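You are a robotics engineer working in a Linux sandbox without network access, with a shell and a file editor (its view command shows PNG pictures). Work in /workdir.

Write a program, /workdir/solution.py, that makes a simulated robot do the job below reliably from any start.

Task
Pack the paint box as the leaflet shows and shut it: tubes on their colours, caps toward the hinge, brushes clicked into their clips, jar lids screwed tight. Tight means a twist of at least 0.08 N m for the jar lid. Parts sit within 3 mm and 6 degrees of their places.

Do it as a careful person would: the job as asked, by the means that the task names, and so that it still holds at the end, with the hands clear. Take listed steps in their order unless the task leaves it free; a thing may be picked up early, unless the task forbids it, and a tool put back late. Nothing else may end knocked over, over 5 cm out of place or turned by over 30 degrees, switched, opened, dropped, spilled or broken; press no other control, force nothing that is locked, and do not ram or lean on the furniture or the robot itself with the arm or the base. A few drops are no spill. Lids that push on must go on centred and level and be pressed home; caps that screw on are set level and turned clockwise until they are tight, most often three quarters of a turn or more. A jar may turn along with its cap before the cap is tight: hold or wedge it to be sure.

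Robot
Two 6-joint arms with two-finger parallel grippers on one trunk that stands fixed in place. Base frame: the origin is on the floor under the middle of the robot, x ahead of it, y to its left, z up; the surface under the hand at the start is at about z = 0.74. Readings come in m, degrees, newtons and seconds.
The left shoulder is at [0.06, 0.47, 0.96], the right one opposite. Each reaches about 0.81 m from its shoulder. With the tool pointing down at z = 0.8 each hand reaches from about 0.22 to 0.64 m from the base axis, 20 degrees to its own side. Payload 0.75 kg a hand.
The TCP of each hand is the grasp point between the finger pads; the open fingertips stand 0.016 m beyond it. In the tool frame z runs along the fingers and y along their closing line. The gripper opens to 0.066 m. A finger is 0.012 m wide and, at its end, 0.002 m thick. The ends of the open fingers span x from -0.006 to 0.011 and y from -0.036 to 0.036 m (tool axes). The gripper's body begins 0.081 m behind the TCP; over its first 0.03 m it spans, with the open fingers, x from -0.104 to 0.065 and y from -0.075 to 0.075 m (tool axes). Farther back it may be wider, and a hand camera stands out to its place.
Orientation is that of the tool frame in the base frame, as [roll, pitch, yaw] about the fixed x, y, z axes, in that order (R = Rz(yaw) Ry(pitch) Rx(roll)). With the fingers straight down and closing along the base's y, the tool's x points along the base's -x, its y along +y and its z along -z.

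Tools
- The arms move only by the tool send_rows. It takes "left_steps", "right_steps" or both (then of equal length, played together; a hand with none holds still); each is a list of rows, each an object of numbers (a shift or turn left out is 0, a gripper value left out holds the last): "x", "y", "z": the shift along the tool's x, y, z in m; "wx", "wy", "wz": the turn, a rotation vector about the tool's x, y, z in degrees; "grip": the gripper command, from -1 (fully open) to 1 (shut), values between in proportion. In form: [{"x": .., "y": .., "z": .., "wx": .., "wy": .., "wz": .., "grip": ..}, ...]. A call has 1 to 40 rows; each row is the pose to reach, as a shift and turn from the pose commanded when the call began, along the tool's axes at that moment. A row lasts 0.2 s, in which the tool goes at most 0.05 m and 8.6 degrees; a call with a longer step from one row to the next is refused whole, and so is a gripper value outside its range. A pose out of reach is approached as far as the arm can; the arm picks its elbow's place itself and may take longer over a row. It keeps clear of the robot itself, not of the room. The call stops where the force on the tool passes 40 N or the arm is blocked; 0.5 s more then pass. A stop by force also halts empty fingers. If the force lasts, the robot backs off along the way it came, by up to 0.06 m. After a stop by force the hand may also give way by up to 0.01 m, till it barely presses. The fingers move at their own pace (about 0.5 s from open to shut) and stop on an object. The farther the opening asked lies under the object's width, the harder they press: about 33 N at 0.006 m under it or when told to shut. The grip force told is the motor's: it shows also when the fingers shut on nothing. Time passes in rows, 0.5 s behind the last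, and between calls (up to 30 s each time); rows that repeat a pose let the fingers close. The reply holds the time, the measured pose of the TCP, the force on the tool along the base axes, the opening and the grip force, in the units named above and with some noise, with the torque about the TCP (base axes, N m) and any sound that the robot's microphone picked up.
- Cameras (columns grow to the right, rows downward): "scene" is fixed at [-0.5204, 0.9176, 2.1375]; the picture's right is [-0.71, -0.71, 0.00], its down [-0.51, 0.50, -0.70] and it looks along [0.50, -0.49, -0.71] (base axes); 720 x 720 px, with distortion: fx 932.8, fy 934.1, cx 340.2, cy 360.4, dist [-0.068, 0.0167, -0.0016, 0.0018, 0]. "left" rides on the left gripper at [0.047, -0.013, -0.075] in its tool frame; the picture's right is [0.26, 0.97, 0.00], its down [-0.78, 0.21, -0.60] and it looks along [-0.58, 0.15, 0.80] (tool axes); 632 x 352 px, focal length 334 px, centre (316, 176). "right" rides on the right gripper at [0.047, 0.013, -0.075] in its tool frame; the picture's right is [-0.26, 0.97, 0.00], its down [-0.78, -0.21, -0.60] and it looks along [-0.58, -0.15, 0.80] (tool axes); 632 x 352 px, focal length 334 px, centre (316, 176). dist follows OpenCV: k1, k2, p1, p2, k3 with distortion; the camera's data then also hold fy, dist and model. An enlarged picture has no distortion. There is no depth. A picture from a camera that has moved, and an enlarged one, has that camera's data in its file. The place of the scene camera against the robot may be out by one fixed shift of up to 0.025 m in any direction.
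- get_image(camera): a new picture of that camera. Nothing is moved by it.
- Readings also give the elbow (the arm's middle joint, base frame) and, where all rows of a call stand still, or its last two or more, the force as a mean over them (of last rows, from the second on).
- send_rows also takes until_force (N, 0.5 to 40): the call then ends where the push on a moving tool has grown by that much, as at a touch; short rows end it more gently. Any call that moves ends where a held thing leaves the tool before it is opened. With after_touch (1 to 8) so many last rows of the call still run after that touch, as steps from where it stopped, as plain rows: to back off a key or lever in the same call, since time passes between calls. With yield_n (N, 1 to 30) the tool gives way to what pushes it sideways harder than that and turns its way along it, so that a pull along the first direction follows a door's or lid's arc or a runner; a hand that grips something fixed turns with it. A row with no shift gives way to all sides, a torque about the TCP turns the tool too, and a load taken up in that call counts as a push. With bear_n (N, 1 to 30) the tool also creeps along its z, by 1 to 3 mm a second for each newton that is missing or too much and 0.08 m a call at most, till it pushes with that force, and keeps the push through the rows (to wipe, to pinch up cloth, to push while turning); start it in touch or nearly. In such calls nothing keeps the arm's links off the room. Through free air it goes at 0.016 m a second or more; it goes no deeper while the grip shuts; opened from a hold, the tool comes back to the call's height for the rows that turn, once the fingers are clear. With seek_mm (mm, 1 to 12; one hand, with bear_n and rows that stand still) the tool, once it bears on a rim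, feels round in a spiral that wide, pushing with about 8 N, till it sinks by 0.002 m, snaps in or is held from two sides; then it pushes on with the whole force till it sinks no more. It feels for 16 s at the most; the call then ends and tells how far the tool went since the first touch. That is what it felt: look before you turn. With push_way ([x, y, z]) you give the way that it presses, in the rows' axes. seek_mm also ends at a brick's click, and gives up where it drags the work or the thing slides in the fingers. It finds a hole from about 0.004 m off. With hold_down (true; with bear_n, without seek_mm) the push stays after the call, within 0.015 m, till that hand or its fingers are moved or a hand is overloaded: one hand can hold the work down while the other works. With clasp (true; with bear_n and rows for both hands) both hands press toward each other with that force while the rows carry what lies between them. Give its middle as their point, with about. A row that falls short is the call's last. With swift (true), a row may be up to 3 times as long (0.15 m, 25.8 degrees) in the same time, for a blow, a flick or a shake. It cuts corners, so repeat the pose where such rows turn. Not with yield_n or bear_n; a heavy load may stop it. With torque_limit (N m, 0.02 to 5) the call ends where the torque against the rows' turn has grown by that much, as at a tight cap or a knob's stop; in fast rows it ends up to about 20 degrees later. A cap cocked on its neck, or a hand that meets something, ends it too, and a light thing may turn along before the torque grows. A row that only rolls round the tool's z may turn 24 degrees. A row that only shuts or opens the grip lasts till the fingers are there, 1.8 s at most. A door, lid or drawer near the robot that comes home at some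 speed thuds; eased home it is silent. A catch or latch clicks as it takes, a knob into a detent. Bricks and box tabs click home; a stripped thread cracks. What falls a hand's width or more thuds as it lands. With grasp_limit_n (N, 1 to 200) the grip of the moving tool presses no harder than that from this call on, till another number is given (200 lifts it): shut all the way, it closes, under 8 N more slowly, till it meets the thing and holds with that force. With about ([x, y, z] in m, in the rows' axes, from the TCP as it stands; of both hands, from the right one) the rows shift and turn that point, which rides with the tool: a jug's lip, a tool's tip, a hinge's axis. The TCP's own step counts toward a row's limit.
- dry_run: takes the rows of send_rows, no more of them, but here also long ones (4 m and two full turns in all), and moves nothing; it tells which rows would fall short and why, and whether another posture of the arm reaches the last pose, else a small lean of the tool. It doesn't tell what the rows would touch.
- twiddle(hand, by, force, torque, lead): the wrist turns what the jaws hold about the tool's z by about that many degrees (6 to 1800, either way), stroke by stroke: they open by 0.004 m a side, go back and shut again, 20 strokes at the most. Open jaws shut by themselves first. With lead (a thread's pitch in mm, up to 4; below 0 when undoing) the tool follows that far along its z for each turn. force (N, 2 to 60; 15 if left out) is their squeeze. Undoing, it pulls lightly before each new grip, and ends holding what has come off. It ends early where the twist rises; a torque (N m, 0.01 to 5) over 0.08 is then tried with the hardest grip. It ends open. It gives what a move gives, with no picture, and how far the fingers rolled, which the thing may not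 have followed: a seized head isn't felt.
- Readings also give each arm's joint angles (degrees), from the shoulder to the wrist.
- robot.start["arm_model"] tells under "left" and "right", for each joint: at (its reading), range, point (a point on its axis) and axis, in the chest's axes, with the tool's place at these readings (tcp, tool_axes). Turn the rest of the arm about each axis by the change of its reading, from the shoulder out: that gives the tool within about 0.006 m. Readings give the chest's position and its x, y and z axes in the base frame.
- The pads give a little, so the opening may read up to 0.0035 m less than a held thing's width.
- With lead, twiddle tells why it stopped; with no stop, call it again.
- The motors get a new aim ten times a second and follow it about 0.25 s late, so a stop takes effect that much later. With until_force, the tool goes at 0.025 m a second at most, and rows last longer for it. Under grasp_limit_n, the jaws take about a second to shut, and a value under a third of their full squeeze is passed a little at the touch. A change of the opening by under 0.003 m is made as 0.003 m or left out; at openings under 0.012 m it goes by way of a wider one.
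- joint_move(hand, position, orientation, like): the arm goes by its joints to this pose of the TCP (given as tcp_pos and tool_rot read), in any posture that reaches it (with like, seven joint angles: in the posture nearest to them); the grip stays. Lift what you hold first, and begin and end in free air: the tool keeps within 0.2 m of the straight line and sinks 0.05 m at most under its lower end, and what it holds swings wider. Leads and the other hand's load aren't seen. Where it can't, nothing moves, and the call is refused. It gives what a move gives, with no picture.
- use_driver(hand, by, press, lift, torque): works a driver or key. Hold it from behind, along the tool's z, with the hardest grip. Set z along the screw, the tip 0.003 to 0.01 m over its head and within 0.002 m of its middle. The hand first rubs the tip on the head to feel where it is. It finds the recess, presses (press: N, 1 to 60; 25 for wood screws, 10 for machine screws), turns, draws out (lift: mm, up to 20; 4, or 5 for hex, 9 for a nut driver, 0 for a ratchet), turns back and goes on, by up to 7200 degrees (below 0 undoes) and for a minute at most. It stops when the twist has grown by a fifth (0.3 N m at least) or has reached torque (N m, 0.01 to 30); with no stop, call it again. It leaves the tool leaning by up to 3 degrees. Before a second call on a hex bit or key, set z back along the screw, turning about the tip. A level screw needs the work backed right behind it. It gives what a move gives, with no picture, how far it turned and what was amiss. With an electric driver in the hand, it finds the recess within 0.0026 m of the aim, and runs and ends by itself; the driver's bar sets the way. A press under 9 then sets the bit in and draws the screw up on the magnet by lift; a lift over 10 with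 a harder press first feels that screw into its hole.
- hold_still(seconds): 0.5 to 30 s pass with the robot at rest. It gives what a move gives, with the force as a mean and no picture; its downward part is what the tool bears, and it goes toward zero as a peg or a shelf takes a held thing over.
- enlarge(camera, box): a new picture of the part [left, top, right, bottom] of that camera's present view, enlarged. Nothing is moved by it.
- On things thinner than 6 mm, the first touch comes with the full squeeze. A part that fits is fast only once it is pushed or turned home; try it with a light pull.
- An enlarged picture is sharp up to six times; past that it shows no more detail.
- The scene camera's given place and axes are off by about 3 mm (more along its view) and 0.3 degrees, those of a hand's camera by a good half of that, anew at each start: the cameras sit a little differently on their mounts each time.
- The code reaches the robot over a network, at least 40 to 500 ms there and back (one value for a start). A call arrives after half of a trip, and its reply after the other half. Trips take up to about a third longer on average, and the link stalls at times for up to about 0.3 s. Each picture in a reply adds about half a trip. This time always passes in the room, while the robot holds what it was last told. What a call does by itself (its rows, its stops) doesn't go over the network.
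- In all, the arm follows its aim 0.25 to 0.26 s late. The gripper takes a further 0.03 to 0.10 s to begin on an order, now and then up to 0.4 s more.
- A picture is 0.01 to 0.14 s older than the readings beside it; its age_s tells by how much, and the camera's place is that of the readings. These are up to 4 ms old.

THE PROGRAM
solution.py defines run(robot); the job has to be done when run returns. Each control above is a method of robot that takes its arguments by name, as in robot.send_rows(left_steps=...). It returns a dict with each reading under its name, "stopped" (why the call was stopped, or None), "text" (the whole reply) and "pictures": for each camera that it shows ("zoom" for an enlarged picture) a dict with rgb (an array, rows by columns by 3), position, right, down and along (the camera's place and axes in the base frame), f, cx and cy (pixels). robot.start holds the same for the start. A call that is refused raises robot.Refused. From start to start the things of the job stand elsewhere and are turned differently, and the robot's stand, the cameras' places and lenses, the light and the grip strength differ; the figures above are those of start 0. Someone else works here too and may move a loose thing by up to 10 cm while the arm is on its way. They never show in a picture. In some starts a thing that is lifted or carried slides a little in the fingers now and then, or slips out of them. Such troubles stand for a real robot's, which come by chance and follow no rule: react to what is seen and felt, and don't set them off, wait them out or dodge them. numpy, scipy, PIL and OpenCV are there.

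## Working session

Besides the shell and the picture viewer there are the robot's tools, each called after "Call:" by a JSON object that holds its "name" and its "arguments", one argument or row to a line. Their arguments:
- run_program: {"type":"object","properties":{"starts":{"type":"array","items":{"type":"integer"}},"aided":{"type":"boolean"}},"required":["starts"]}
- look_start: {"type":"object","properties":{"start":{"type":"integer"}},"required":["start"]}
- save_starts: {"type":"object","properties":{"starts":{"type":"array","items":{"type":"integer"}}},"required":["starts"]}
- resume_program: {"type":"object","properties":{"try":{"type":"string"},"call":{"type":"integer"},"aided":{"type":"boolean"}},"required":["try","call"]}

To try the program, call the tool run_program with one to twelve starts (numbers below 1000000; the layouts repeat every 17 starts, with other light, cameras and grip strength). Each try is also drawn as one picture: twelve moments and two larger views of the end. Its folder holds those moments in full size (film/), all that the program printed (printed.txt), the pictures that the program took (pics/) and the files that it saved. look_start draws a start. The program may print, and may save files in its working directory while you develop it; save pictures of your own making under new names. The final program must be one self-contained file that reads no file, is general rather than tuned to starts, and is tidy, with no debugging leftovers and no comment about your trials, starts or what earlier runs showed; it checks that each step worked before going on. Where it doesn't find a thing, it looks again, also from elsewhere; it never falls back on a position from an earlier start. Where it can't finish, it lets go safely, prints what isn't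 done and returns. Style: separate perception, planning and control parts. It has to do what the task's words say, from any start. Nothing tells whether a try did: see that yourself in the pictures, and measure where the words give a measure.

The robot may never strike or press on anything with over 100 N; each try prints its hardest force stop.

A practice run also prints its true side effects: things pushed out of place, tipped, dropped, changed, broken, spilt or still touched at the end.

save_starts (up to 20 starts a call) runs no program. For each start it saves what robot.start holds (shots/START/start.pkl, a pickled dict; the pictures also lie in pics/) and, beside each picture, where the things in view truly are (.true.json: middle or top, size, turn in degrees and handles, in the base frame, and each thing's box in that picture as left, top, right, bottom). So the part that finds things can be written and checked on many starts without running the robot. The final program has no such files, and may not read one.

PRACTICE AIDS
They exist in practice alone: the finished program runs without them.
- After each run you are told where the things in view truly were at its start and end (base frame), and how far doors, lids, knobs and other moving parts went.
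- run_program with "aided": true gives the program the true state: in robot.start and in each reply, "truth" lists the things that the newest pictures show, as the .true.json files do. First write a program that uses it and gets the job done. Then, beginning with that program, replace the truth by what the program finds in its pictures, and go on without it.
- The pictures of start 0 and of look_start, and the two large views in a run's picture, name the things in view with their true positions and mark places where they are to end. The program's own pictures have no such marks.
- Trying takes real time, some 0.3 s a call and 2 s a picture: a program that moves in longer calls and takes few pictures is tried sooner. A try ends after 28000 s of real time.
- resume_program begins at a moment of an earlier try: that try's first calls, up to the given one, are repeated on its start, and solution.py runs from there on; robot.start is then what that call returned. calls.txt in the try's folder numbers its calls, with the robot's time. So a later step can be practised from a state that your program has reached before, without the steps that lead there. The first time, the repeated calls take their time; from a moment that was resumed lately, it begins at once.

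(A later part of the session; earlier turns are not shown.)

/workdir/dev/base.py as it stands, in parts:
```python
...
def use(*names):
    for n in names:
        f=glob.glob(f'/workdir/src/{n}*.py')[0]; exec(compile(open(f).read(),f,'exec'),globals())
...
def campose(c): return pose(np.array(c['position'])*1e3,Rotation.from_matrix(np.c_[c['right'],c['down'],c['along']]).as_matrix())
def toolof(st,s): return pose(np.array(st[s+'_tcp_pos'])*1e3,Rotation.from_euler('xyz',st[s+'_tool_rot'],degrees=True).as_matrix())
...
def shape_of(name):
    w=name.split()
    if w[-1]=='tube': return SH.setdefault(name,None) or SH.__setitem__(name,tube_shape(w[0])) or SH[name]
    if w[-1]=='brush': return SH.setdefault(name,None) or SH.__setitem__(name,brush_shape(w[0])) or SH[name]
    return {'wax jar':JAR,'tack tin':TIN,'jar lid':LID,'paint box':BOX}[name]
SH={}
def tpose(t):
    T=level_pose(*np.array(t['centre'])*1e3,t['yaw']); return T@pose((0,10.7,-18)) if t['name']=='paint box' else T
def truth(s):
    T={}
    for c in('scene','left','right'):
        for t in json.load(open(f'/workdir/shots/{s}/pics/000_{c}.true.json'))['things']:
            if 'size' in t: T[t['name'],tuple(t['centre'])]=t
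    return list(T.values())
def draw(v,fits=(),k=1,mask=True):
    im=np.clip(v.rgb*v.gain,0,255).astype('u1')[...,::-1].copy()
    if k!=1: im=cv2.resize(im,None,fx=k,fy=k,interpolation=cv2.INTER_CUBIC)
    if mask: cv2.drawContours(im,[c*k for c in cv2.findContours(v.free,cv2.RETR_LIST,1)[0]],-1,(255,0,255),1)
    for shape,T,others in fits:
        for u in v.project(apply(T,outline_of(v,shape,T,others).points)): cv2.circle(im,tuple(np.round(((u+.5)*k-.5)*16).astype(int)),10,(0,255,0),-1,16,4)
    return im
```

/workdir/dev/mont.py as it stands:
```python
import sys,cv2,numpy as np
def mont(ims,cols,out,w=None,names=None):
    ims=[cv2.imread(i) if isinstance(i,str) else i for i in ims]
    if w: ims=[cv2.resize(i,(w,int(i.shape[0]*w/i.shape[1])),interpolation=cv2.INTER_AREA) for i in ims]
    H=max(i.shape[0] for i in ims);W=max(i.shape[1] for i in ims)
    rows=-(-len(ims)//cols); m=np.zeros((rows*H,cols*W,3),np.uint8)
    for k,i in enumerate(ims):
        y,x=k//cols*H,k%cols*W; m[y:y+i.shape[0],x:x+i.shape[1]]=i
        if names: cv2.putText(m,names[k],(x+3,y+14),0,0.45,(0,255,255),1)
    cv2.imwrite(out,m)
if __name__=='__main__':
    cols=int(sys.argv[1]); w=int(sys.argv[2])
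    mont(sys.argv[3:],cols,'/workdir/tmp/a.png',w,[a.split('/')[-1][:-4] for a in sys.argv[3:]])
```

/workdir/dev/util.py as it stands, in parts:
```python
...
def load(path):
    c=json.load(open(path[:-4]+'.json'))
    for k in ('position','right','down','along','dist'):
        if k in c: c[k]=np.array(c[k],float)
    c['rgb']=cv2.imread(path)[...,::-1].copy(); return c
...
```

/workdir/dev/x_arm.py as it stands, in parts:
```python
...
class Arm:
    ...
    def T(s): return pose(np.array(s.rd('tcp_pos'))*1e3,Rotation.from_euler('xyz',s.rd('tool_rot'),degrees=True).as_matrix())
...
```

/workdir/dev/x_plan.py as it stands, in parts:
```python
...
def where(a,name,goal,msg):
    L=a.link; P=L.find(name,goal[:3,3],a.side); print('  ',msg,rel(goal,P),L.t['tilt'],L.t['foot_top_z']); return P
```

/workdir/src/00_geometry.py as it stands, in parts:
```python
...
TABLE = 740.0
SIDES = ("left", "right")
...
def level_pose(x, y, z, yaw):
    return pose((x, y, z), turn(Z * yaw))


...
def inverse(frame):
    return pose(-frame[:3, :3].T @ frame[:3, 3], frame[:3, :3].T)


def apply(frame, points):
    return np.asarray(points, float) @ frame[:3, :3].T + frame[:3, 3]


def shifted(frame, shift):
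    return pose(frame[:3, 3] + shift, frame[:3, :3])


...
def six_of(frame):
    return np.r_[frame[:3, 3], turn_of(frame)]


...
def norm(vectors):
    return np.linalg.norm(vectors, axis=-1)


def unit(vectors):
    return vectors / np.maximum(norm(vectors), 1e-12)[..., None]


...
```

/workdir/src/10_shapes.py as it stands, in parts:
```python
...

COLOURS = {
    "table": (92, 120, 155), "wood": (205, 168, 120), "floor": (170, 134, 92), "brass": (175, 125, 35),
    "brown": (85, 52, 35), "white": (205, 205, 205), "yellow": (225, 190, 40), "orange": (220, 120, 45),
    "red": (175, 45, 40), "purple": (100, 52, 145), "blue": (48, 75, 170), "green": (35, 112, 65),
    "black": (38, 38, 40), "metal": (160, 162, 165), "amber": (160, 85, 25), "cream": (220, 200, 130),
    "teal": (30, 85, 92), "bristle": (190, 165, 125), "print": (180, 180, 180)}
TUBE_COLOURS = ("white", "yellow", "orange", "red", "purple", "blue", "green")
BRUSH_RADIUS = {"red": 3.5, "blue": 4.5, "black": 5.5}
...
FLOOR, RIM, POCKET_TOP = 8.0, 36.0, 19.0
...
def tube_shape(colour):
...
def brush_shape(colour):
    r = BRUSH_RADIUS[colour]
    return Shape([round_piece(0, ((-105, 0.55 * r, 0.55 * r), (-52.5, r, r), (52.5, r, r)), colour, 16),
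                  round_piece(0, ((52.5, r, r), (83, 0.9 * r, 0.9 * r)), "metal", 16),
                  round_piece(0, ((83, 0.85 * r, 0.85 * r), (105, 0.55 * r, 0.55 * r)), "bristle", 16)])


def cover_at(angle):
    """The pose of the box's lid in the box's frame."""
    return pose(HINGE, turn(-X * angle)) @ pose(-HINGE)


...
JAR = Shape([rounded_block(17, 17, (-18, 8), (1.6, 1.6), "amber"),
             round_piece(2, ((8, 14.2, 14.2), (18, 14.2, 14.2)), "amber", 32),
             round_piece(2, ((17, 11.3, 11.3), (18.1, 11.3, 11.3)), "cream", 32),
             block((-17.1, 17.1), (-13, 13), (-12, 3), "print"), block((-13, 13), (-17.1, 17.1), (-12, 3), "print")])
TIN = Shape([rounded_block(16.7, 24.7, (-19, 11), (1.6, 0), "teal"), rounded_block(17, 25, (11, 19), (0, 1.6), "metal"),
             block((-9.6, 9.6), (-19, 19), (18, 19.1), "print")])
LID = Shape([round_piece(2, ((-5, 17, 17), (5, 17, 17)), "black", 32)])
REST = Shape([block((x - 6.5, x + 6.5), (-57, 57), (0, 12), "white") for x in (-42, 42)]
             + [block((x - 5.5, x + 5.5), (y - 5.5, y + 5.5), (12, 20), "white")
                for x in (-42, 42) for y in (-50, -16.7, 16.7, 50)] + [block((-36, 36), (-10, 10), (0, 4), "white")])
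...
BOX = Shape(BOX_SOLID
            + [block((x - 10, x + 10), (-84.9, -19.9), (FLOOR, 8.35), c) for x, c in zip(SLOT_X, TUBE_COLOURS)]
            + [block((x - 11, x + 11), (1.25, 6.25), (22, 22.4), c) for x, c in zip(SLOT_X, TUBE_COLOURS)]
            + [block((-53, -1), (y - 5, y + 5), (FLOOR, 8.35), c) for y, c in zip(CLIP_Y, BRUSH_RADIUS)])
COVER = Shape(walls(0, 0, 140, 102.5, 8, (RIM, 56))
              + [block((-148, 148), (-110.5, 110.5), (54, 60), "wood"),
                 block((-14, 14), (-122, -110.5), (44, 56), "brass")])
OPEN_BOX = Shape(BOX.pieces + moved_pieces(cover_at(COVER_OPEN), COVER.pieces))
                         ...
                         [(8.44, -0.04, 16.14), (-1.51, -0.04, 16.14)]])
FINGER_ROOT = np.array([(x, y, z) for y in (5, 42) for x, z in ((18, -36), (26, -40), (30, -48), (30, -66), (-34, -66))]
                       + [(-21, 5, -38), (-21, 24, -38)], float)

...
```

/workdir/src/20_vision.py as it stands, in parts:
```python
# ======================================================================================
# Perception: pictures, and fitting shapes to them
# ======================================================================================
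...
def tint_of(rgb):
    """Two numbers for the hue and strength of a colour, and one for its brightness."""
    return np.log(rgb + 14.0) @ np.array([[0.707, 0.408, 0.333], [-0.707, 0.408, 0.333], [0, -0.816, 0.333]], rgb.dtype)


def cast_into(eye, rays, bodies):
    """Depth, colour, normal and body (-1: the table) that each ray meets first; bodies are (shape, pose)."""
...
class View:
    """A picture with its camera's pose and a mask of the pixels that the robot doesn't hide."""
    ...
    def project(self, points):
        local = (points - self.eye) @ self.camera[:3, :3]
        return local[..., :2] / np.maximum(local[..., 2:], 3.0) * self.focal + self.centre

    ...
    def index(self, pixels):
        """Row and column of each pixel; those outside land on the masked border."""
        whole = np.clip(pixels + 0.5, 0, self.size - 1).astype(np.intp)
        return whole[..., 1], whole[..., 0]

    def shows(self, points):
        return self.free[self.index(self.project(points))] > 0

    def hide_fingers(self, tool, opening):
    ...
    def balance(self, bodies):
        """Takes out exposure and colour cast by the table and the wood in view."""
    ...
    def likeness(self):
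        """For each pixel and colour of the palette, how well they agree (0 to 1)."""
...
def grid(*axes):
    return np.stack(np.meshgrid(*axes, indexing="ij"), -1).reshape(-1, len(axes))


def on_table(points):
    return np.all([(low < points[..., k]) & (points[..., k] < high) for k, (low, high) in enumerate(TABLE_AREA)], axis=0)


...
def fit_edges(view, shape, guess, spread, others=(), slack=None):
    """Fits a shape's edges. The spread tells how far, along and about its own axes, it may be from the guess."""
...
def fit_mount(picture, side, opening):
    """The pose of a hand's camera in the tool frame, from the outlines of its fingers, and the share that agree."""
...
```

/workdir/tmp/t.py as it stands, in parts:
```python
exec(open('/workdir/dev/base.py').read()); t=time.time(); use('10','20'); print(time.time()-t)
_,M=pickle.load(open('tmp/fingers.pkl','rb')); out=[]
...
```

View /workdir/tmp/a.png

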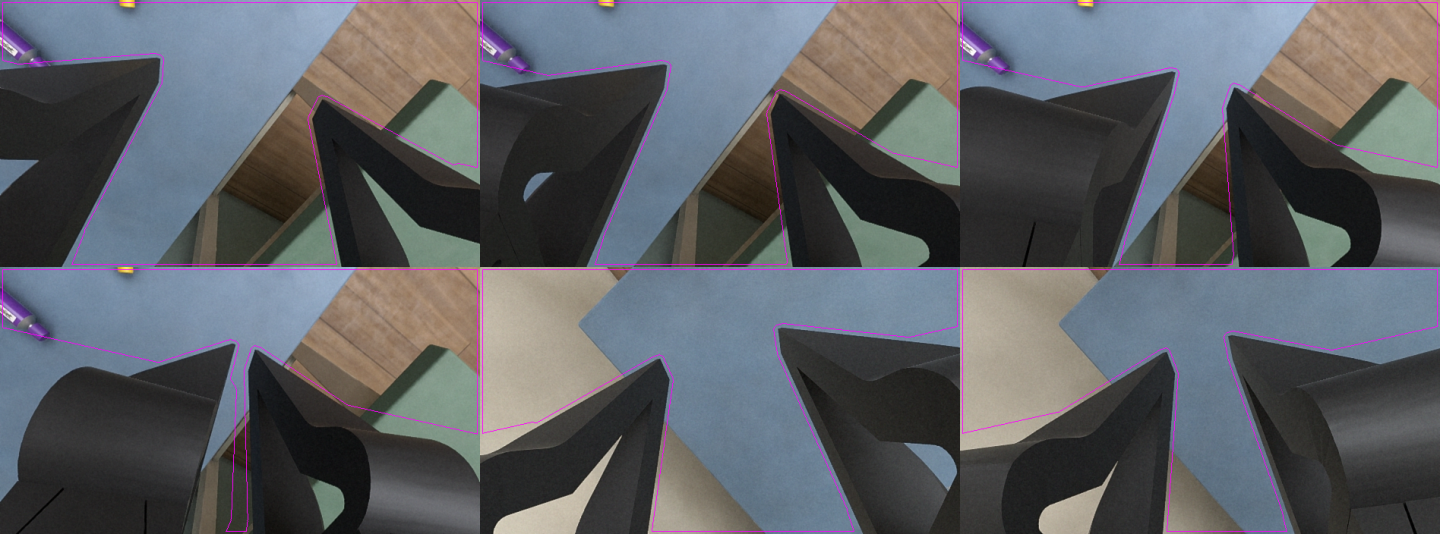

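```bash
cd /workdir && python3 - <<'EOF'
p='src/10_shapes.py'; s=open(p).read()
s=s.replace('''for y in (5, 42) for x, z in ((18, -36), (26, -40), (30, -48), (30, -66), (-34, -66))]
                       + [(-21, 5, -38), (-21, 24, -38)], float)''','''for y in (6, 38) for x, z in ((18, -38), (24, -42), (27, -50), (28, -66), (-34, -66))]
                       + [(-21, 6, -38), (-21, 24, -38)], float)''')
open(p,'w').write(s)
EOF
cat > src/25_things.py <<'EOF'


@dataclass(eq=False)
class Thing:
    """Something on the table. Its pose is None till it is found."""
    kind: str
    colour: str
    shape: Shape
    height: float
    period: float
    steps: tuple
    pose: np.ndarray = None
    doubt: float = math.inf
    seat: np.ndarray = None

    def __str__(self):
        return f"{self.colour} {self.kind}" if self.kind in ("tube", "brush") else self.kind


def new_thing(kind, colour=None):
    """A thing with the height of its middle over what it lies on, its symmetry and its search steps."""
    if kind == "tube":
        return Thing(kind, colour, tube_shape(colour), 9.3, 360, (3.5, 5, 10))
    if kind == "brush":
        return Thing(kind, colour, brush_shape(colour), 12 + BRUSH_RADIUS[colour], 360, (7, 2.5, 3))
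    return Thing(kind, *{"jar": ("amber", JAR, 18, 90, (4, 4, 15)), "tin": ("teal", TIN, 19, 180, (4, 4, 15)),
                         "lid": ("black", LID, 5, 1, (3, 3, 1)), "rest": ("white", REST, 0, 180, (5, 5, 6)),
                         "box": ("wood", OPEN_BOX, 0, 360, (12, 12, 8))}[kind])


SCATTER = (np.arange(1, 601)[:, None] * np.array([0.8191725, 0.6710436, 0.5497005])) % 1


def colour_scores(view, thing, frame, shifts, others):
    """How well the picture's colours fit the thing at each shift, and what share of it shows there."""
    shape = thing.shape
    low, high = shape.corners.min(0), shape.corners.max(0)
    rim = np.array([1, 1, 0]) * max(6.0, 0.25 * shape.half[:2].min())
    aims = apply(frame, low - rim + SCATTER[:600 if shape.radius > 80 else 260] * (high - low + 2 * rim))
    rays = unit(aims - view.eye)
    depth, colour, _, body = cast_into(view.eye, rays, [(shape, frame)])
    points = np.where(body[:, None] == 0, view.eye + rays * depth[:, None], aims)
    inside = body == 0
    whole = inside.sum()
    keep = (colour != COLOUR["print"]) & (cast_into(view.eye, rays, others)[0] > norm(points - view.eye) - 4)
    whole -= (colour == COLOUR["print"]).sum()
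    points, colour, inside = points[keep], colour[keep], inside[keep]
    rows, columns = view.index(view.project(points.astype(np.float32) + shifts[:, None]))
    free = view.free[rows, columns]
    odds = view.likeness()[np.where(inside, colour, COLOUR[thing.colour]), rows, columns] * free
    weights = inside / np.sqrt(np.bincount(colour, minlength=len(COLOURS))[colour] + 4.0)
    within = odds @ weights / (free @ weights + 0.06 * weights.sum() + 1e-6)
    around = (odds @ (1.0 * ~inside) + 1) / (free @ (1.0 * ~inside) + 4)
    return within * (1 - 0.85 * around), free @ (1.0 * inside) / max(whole, 1)


def match_colours(view, thing, frame, reach, others=(), finer=1.0):
    """The best pose within reach (x, y, turn) of the frame by colours alone, with its score."""
    best = (0.0, frame)
    axes = [np.arange(-(far // step), far // step + 1) * step for far, step in zip(reach, np.array(thing.steps) * finer)]
    for yaw in axes[2][np.abs(axes[2]) <= thing.period / 2]:
        turned = frame @ level_pose(0, 0, 0, yaw)
        shifts = (grid(*axes[:2]) @ turned[:3, :2].T).astype(np.float32)
        scores, shares = colour_scores(view, thing, turned, shifts, list(others))
        scores = scores * np.clip(0.3 + 1.2 * shares, 0, 1)
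        if scores.max() > best[0]:
            best = (float(scores.max()), shifted(turned, shifts[scores.argmax()]))
    return best


def seeds_for(view, thing, cells, count):
    """Up to so many of the cells (x, y on a 4 mm grid, as an image) that show the thing's colour best."""
    level = TABLE + (RIM if thing.kind == "box" else max(thing.height, 10 * (thing.kind == "rest")))
    points = np.dstack([cells.places, np.full(cells.open.shape, level)])
    rows, columns = view.index(view.project(points))
    odds = view.likeness()[COLOUR[thing.colour], rows, columns] * view.free[rows, columns] * cells.open
    blur = {"box": 70, "rest": 22, "brush": 4}.get(thing.kind, 8) / 4
    worth = ndimage.gaussian_filter(odds, blur, mode="constant")
    if thing.kind != "box":
        worth -= 0.8 * ndimage.gaussian_filter(odds, 4 * blur, mode="nearest")
    seeds = []
    while len(seeds) < count and worth.max() > 0.06:
        seeds.append(points[np.unravel_index(worth.argmax(), worth.shape)])
        worth[norm(points - seeds[-1]) < min(45, thing.shape.radius * 1.2)] = 0
    return seeds


def search(view, thing, cells, others=(), count=3):
    """Poses of the thing lying anywhere on the open cells, the best first, with their scores."""
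    found = []
    reach = (140, 140) if thing.kind == "box" else np.maximum(thing.shape.half[:2] * 0.85, thing.steps[:2])
    for seed in seeds_for(view, thing, cells, 1 if thing.kind == "box" else count):
        _, frame = match_colours(view, thing, level_pose(*seed[:2], TABLE + thing.height, 0), (*reach, 180), others)
        found.append(match_colours(view, thing, frame, 1.01 * np.array(thing.steps), others, 1 / 3))
    return sorted(found, key=lambda entry: -entry[0])


class Cells:
    """The table top as a grid."""

    def __init__(self):
        axes = [np.arange(low - 20, high + 100 * (k == 0), 4.0) for k, (low, high) in enumerate(TABLE_AREA)]
        self.places = grid(*axes).reshape(len(axes[0]), len(axes[1]), 2)
        self.open = on_table(self.places + (15, 0)) | on_table(self.places)
EOF
cat > dev/t_search.py <<'EOF'
exec(open('/workdir/dev/base.py').read()); use('10','20','25')
def thing_of(name):
    w=name.split(); return new_thing(w[-1],w[0])
rows=[];ims=[];cols={};cells=Cells();t0=time.time()
for k in map(int,sys.argv[1:]):
    st=pickle.load(open(f'shots/{k}/start.pkl','rb')); T=truth(k)
    for s in SIDES:
        c=st['pictures'][s]; M,_=fit_mount(c,s,65.97); tool=toolof(st,s); v=View(c,tool@M); v.hide_fingers(tool,66)
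        box=thing_of('paint box'); B=tpose(T[0]); v.balance([(OPEN_BOX,B)]); sc,F=match_colours(v,box,B,(48,48,9)); sc,F=match_colours(v,box,F,(12,12,8),finer=1/3); f=fit_edges(v,BOX,F,(20,20,10,3,3,3),[(COVER,F@cover_at(105))],(6,6,2))
        print(k,s,'box %.2f %.2f %d'%(sc,f.support,f.count),six_of(inverse(B)@f.pose).round(1),v.gain,end=' | '); fits=[(BOX,f.pose,[])]
        if f.support>.5 and f.count>150:
            v.camera=B@inverse(f.pose)@v.camera; fits=[(BOX,B,[])]; oth=[(OPEN_BOX,B)]
            for t in T[1:]:
                P=tpose(t); th=thing_of(t['name'])
                if v.shows(apply(P,th.shape.corners)).mean()<.7: continue
                sc,F=match_colours(v,th,P,(10,10,10),oth); g=fit_edges(v,th.shape,F,(10,10,1,1,1,10),oth,(5,5,8)); e=six_of(inverse(P)@g.pose)
                print(str(th)[:9],'%.2f %.2f %.1f'%(sc,g.support,norm(e[:2])),end='; '); fits.append((th.shape,g.pose,oth))
            px=grid(np.arange(0,632,2.),np.arange(0,352,2.)); px=px[v.free[v.index(px)]>0]; bodies=oth+[(a,b) for a,b,_ in fits[1:]]
            d,co,n,_=cast_into(v.eye,v.rays(px),bodies); lab=np.full((176,316),-1); lab[(px[:,1]/2).astype(int),(px[:,0]/2).astype(int)]=np.where(on_table(v.eye+v.rays(px)*d[:,None]),co+100*(n[:,2]<.6),-1)
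            for i in np.unique(lab):
                m=ndimage.binary_erosion(lab==i)
                if i>=0 and m.sum()>3: cols.setdefault(i,[]).append(np.median((v.rgb*v.gain)[::2,::2][m],0))
        print(); ims.append(draw(v,fits,mask=False))
for i,c in sorted(cols.items()): print(list(COLOURS)[i%100],'side'*(i//100),len(c),np.median(c,0).round(),tint_of(np.array(c)).std(0))
print(time.time()-t0); mont(ims[:6],3,'tmp/a.png')
EOF
python3 dev/t_search.py 0 1 2 3 4 7 8 11 12 13 15 16
```

```text
0 left box 0.60 0.97 559 [-6.6  9.8 -2.8  2.5  2.6 -2.6] [0.81 0.86 0.96] | white tub 0.77 0.96 0.9; orange tu 0.61 0.91 0.5; red tube 0.79 0.96 0.5; blue tube 0.48 0.88 1.4; green tub 0.67 0.86 0.2; 
0 right box 0.32 0.89 468 [ 8.5 -0.2 -7.8  0.7 -2.2  1.9] [0.87 0.96 1.1 ] | red brush 0.83 1.00 1.2; blue brus 0.66 0.95 0.3; black bru 0.70 0.99 1.0; lid 0.82 1.00 2.2; lid 0.82 1.00 2.3; 
1 left box 0.78 0.96 625 [-16.   -4.5  -7.4  -1.6   2.3  -1.4] [0.88 0.96 1.07] | yellow tu 0.59 0.95 1.9; orange tu 0.64 0.99 1.8; 
1 right box 0.68 0.96 493 [-2.2  2.9  0.7  0.7 -0.1  0.4] [0.92 1.   1.1 ] | jar 0.58 0.95 1.8; tin 0.64 0.73 1.1; red brush 0.72 0.99 1.4; blue brus 0.62 0.95 1.9; black bru 0.71 0.96 1.7; lid 0.77 1.00 0.8; lid 0.76 0.95 2.1; 
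2 left box 0.76 0.99 593 [-10.8  -1.8  -5.   -1.1   0.5   2.1] [0.68 0.74 0.8 ] | white tub 0.71 1.00 0.8; orange tu 0.56 0.96 1.8; purple tu 0.63 0.93 2.1; green tub 0.65 0.97 1.7; 
2 right box 0.25 0.98 295 [ 6.8 28.4  0.1  2.7 -0.9 -1.9] [0.79 0.88 0.98] | jar 0.56 0.89 2.6; jar 0.59 0.92 2.7; tin 0.60 0.84 1.5; red brush 0.66 0.98 4.5; blue brus 0.56 0.92 3.4; black bru 0.64 0.99 3.3; lid 0.74 1.00 2.9; 
3 left box 0.46 0.97 736 [-2.  -5.4 -3.8 -1.1  0.2 -0.2] [0.82 0.87 0.97] | white tub 0.67 0.94 4.0; yellow tu 0.51 0.93 4.2; blue tube 0.45 0.88 3.2; green tub 0.58 0.88 3.6; 
3 right box 0.66 0.90 387 [ 3.3 -9.1 -2.3  2.   2.2  5.5] [0.82 0.86 0.94] | jar 0.55 1.00 2.7; tin 0.58 0.62 6.6; red brush 0.67 0.99 3.1; blue brus 0.62 0.98 2.7; black bru 0.68 1.00 3.3; lid 0.74 0.96 2.4; 
4 left box 0.67 0.98 510 [-12.2  18.1  -4.9   3.5   3.9  -2.2] [0.68 0.73 0.8 ] | yellow tu 0.61 0.89 3.0; purple tu 0.73 0.86 3.2; 
4 right box 0.10 0.32 62 [ 20.4  -4.2  -1.7  -1.6   0.1 -15.8] [0.78 0.83 0.92] | 
7 left box 0.58 0.99 821 [ 6.2  0.9  1.6  0.5 -0.6 -0. ] [0.82 0.89 1.01] | white tub 0.74 0.93 0.6; yellow tu 0.65 0.97 1.2; blue tube 0.46 0.87 0.9; green tub 0.64 0.96 1.7; 
7 right box 0.31 0.24 441 [  6.8  17.2   0.6   1.    1.7 -13.2] [1.   1.06 1.16] | 
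8 left box 0.71 0.00 0 [45.2 -5.4  0.   0.   0.  10.7] [0.82 0.88 0.97] | 
8 right box 0.19 0.62 252 [-27.5  13.9  -1.5   3.6  -1.1   1.8] [0.8  0.87 0.98] | jar 0.60 0.89 10.3; jar 0.65 0.85 6.2; tin 0.62 0.90 8.7; red brush 0.53 0.95 12.2; blue brus 0.52 0.95 12.3; black bru 0.64 1.00 13.1; lid 0.87 0.93 6.0; 
11 left box 0.55 0.97 538 [  9.6 -11.1   2.3  -2.   -2.1  -0.1] [0.73 0.77 0.84] | white tub 0.72 0.96 0.7; orange tu 0.61 0.96 0.4; 
11 right box 0.47 0.81 378 [15.8  7.3 -6.9  1.2 -2.6  1.1] [0.88 0.95 1.06] | jar 0.57 0.87 2.3; red brush 0.75 1.00 1.1; blue brus 0.63 0.98 0.3; black bru 0.73 0.98 0.9; lid 0.74 1.00 1.4; 
12 left box 0.32 0.20 369 [-28.4  50.7  -2.7   0.6  -0.   -8.9] [0.75 0.8  0.86] | 
12 right box 0.31 0.96 335 [-5.1 -2.6  1.1 -0.1  0.3  1.3] [0.9  0.98 1.11] | jar 0.61 0.93 2.3; jar 0.63 0.90 2.4; tin 0.59 0.81 0.7; red brush 0.74 0.96 2.7; blue brus 0.64 0.93 1.7; black bru 0.72 0.97 2.2; 
13 left box 0.49 0.94 518 [-12.3  -1.   -4.5  -0.9   1.8   0.3] [0.88 0.97 1.06] | purple tu 0.66 0.94 2.1; blue tube 0.42 0.90 2.2; 
13 right box 0.14 1.00 71 [-17.7 -11.7   3.5   3.8   3.    3.3] [0.81 0.89 1.  ] | 
15 left box 0.56 0.98 805 [-14.9   6.8  -4.2  -1.    0.8   3.6] [0.79 0.88 0.99] | yellow tu 0.69 0.95 0.2; purple tu 0.56 0.96 1.4; blue tube 0.54 0.95 0.7; 
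15 right box 0.58 0.96 862 [ 2.2 -4.6 -1.2 -1.1  0.  -0.1] [1.04 1.11 1.21] | jar 0.65 0.97 1.7; red brush 0.81 0.99 0.4; blue brus 0.62 0.96 0.7; black bru 0.62 0.92 0.7; lid 0.72 0.93 0.6; 
16 left box 0.33 0.98 449 [17.6  0.6  1.2  1.9 -4.2  0.8] [0.87 0.97 1.13] | blue tube 0.57 0.95 0.8; 
16 right box 0.43 0.37 316 [-14.5  -7.7  -5.3  -1.   -3.2  12.1] [1.05 1.11 1.25] | 
table  18 [ 93. 121. 155.] [0.   0.01 0.02]
wood  18 [172. 154. 122.] [0.01 0.02 0.17]
floor  18 [138. 121.  95.] [0.01 0.02 0.1 ]
brass  12 [110.  80.  27.] [0.03 0.11 0.2 ]
brown  8 [65. 62. 69.] [0.08 0.07 0.11]
white  14 [165. 177. 183.] [0.02 0.04 0.11]
yellow  14 [180. 161.  43.] [0.02 0.07 0.09]
orange  15 [175. 102.  47.] [0.03 0.05 0.09]
red  18 [146.  51.  47.] [0.03 0.03 0.11]
purple  16 [ 91.  60. 146.] [0.02 0.03 0.09]
blue  18 [ 50.  75. 170.] [0.03 0.04 0.1 ]
green  14 [ 46. 111.  78.] [0.04 0.01 0.11]
black  14 [44. 47. 52.] [0.05 0.08 0.15]
metal  17 [143. 152. 160.] [0.01 0.03 0.12]
amber  5 [147.  98.  45.] [0.   0.05 0.03]
cream  7 [216. 213. 155.] [0.03 0.03 0.05]
bristle  2 [190. 183. 151.] [0. 0. 0.]
print  15 [181. 189. 219.] [0.02 0.03 0.09]
wood side 18 [160. 141. 108.] [0.03 0.04 0.19]
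brass side 14 [105.  74.  27.] [0.04 0.18 0.18]
white side 3 [123. 131. 140.] [0.   0.01 0.04]
yellow side 2 [118. 105.  28.] [0.01 0.04 0.07]
orange side 1 [118.  69.  37.] [0. 0. 0.]
red side 1 [94. 32. 34.] [0. 0. 0.]
blue side 3 [25. 39. 93.] [0.05 0.09 0.13]
green side 3 [27. 78. 59.] [0.05 0.02 0.06]
black side 3 [23. 28. 36.] [0.   0.02 0.09]
metal side 1 [188. 207. 232.] [0. 0. 0.]
amber side 7 [113.  71.  23.] [0.02 0.07 0.09]
teal side 5 [34. 78. 96.] [0.02 0.01 0.08]
print side 7 [105. 114. 119.] [0.01 0.01 0.11]
16.741307020187378
```

```bash
cd /workdir && python3 - <<'EOF'
p='src/10_shapes.py'; s=open(p).read()
a=s.index('COLOURS = {'); b=s.index('TUBE_COLOURS')
s=s[:a]+'''COLOURS = {
    "table": (99, 121, 147), "wood": (200, 168, 126), "floor": (155, 127, 94), "brass": (145, 102, 32),
    "brown": (85, 58, 42), "white": (190, 190, 188), "yellow": (198, 165, 42), "orange": (192, 105, 46),
    "red": (160, 52, 46), "purple": (99, 61, 142), "blue": (53, 76, 165), "green": (49, 113, 75),
    "black": (46, 46, 48), "metal": (155, 154, 154), "amber": (165, 101, 42), "cream": (231, 213, 147),
    "teal": (48, 104, 118), "bristle": (203, 180, 140), "print": (190, 190, 190)}
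'''+s[b:]
open(p,'w').write(s)
EOF
cat > tmp/t.py <<'EOF'
exec(open('/workdir/dev/base.py').read()); use('10','20')
for r in('013_start12','017_start12'):
    L=pickle.load(open(f'runs/{r}/log.pkl','rb'))[0]; G=[e for e in L if e['name']=='get_image' and e['args']['camera']!='scene']; fs=[f for f in sorted(glob.glob(f'runs/{r}/pics/*t.png')) if '000_' not in f]
    print(len(G),len(fs)); out=[]
    for e,f in zip(G,fs):
        s=e['args']['camera']; c=json.load(open(f[:-4]+'.json')); out.append(six_of(inverse(MOUNT[s])@inverse(toolof(e['state'],s))@campose(c)))
    out=np.array(out); print(out.mean(0),out.std(0),np.abs(out-out.mean(0)).max(0))
print(c); print(L[5]['state']['text']); print([ (e['name'],e['state']['stopped'],[l for l in e['state']['text'].split('\n') if not l.startswith(('left','right','chest','time'))]) for e in L if e['state']['stopped']][:3])
print(open('runs/018_start12/printed.txt').read()[:1500])
EOF
python3 tmp/t.py; grep -h "!" runs/01[2-8]*/printed.txt | sed 's/^ *! [0-9]* //' | sed 's/[0-9.-]\+/N/g' | sort | uniq -c | sort -rn | cut -c1-330 | head -14
```

```text
31 31
[-0.04 -0.09 -0.   -0.01  0.01 -0.03] [0.54 0.17 0.18 0.03 0.03 0.04] [0.91 0.44 0.4  0.07 0.05 0.09]
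51 51
[-0.66  0.95 -1.29  0.    0.02 -0.04] [0.63 0.64 0.36 0.04 0.03 0.03] [1.75 1.74 0.68 0.09 0.06 0.06]
{'position': [0.3374, 0.0064, 0.9584], 'right': [0.8197, 0.5728, -0.0059], 'down': [0.4703, -0.6671, 0.5778], 'along': [0.3271, -0.4763, -0.8162], 'f': 333.7, 'cx': 316.0, 'cy': 176.0, 'age_s': 0.036}
time: 7.3
left_tcp_pos: [0.2787, 0.4491, 0.9475]
left_tool_rot: [-179.9, -0.6, -179.9]
left_contact_force: [6.2, -0.8, 0.4]
left_wrist_torque: [0.03, 0.22, 0.02]
left_grip_width: 0.066
left_finger_force: 0.1
left_joint angles: [5.3, -21.8, 0.0, 133.9, 0.2, 68.5, 5.3]
left_elbow: [0.004, 0.475, 1.2609]
right_tcp_pos: [0.2775, -0.449, 0.9456]
right_tool_rot: [-179.9, -0.5, -179.8]
right_contact_force: [9.1, 1.7, 1.6]
right_wrist_torque: [0.05, 0.3, -0.09]
right_grip_width: 0.066
right_finger_force: 0.1
right_joint angles: [5.6, -21.9, 0.0, 134.5, -0.1, 68.0, 5.3]
right_elbow: [0.0042, -0.4749, 1.2611]
right joints allow a turn about the tool's z of: [170.0, -180.0]
chest position: [-0.0001, 0.0, 0.9601]
chest axes: [[1.0, 0.0, 0.0], [0.0, 1.0, 0.0], [0.0, 0.0, 1.0]]
[('send_rows', 'stopped in row 3 (right hand): it sank and bears again, or is held from two sides; the commanded pose is now the measured one', ['the right tool went since the first touch: [0.0025, -0.0037, -0.005]', 'stopped in row 3 (right hand): it sank and bears again, or is held from two sides; the commanded pose is now the measured one']), ('get_image', 'stopped in row 3 (right hand): it sank and bears again, or is held from two sides; the commanded pose is now the measured one', ['the right tool went since the first touch: [0.0025, -0.0037, -0.005]', 'stopped in row 3 (right hand): it sank and bears again, or is held from two sides; the commanded pose is now the measured one']), ('twiddle', 'the arm has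 no room for the strokes', ['fingers rolled: 81.0', 'strokes: 4', 'stopped: the arm has no room for the strokes'])]
right hand would fall short: row 1 (row 1: the arm would meet the robot's body; short by 0.044 m and 0.0 degrees; no clear posture reaches the last pose from here; it does with the tool turned by [0.0, 30.0, 0.0] degrees about the base axes) ['stopped', 'text', 'right hand would fall short', 'truth', 'pictures']
-100 044b 134b 131b 133b | 038b 04b ok 04b | ok ok ok ok |
-250 034b 096b 094b 096b | 029b 028b ok 028b | ok ok ok ok |
-400 051b 073b 088b 084b | 023b 028b 031b 054b | ok ok 016b ok |
-550 08b 093b 077b 082b | 024b 063b 059b 024b | ok ok 043b ok |
== score 12.0 tilt [ 0.  0. -1.] [-53.35  44.36  79.24   0.    56.4  -55.35]
[0. 0. 0. 0. 0. 0.]
   fine 14 [[-0.2, 0.9, 5.6], [-0.2, 0.7, 0.1], [-0.1, 0.4, 0.2]]
15 down p [ 0.25 -0.22  0.2 ] F [1.0, -2.1, 3.3] T [0.25, 0.14, 0.0] w 0.0501 0.0
16 shut p [ 0.15 -0.42  0.1 ] F [0.9, 0.3, 6.7] T [0.11, 0.11, -0.12] w 0.036 32.8
drag (40, 30, 0) [  5.6 -12.2   0.    0.    0.    0. ] [ 9.  -5.3  2.3  0.4  0.7  1.5] 0
19  p [-8.8 -5.6 -2.3] F [-11.4, 3.7, 3.2] T [-0.06, 0.01, -0.13] w 0.036 32.4
   again [-4.3 -1.9  0.   0.   0.   1. ] [-3.2  4.6  2.4 -0.6  0.2  0.6]
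   again [-4.4  0.1  0.   0.   0.   2. ] [-5.   3.9  2.1 -0.5 -0.3 -0.1]
drag (40, 60, -30) [-3.  -7.6  0.   0.   0.  15. ] [ 0.5  0.2  2.3  0.2  0.3 -2.1] 0
25  p [-0.3  0.4 -2.3] F [8.1, -9.7, -6.5] T [0.36, 0.06, 0.57] w 0.0384 33.8
   again [-5.4 -6.7  0.   0.   0.  13. ] [ 0.4  2.7  2.   0.1  0.1 -0.6]
   again [-5.9 -7.   0.   0.   0.  11. ] [ 0.6  4.   1.3 -0
      8 send_rows None ['stops so far: N, the hardest at N N']
      7 send_rows stopped in row N (left hand): the force on the tool passed its limit at N N (the readings are from after the stop); the commanded pose is now the measured one ['stops so far: N, the hardest at N N', 'stopped in row N (left hand): the force on the tool passed its limit at N N (the readings are from after the sto
      3 send_rows ['heard: snap']
      2 twiddle ['fingers rolled: N', 'strokes: N', 'stopped: the grip shut on nothing']
      1 twiddle ['fingers rolled: N', 'strokes: N', 'stopped: the jaws are shut, and hold nothing']
      1 twiddle ['fingers rolled: N', 'strokes: N', 'stopped: the arm has no room for the strokes']
      1 send_rows ['the right tool went since the first touch: [N, N, N]', 'stopped in row N (right hand): it sank and bears again, or is held from two sides; the commanded pose is now the measured one']
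      1 send_rows ["right hand out of reach, approached as far as the arm can: row N (row N: the arm would meet the robot's body; short by N m and N degrees)"]
      1 send_rows None ['heard: thud']
```

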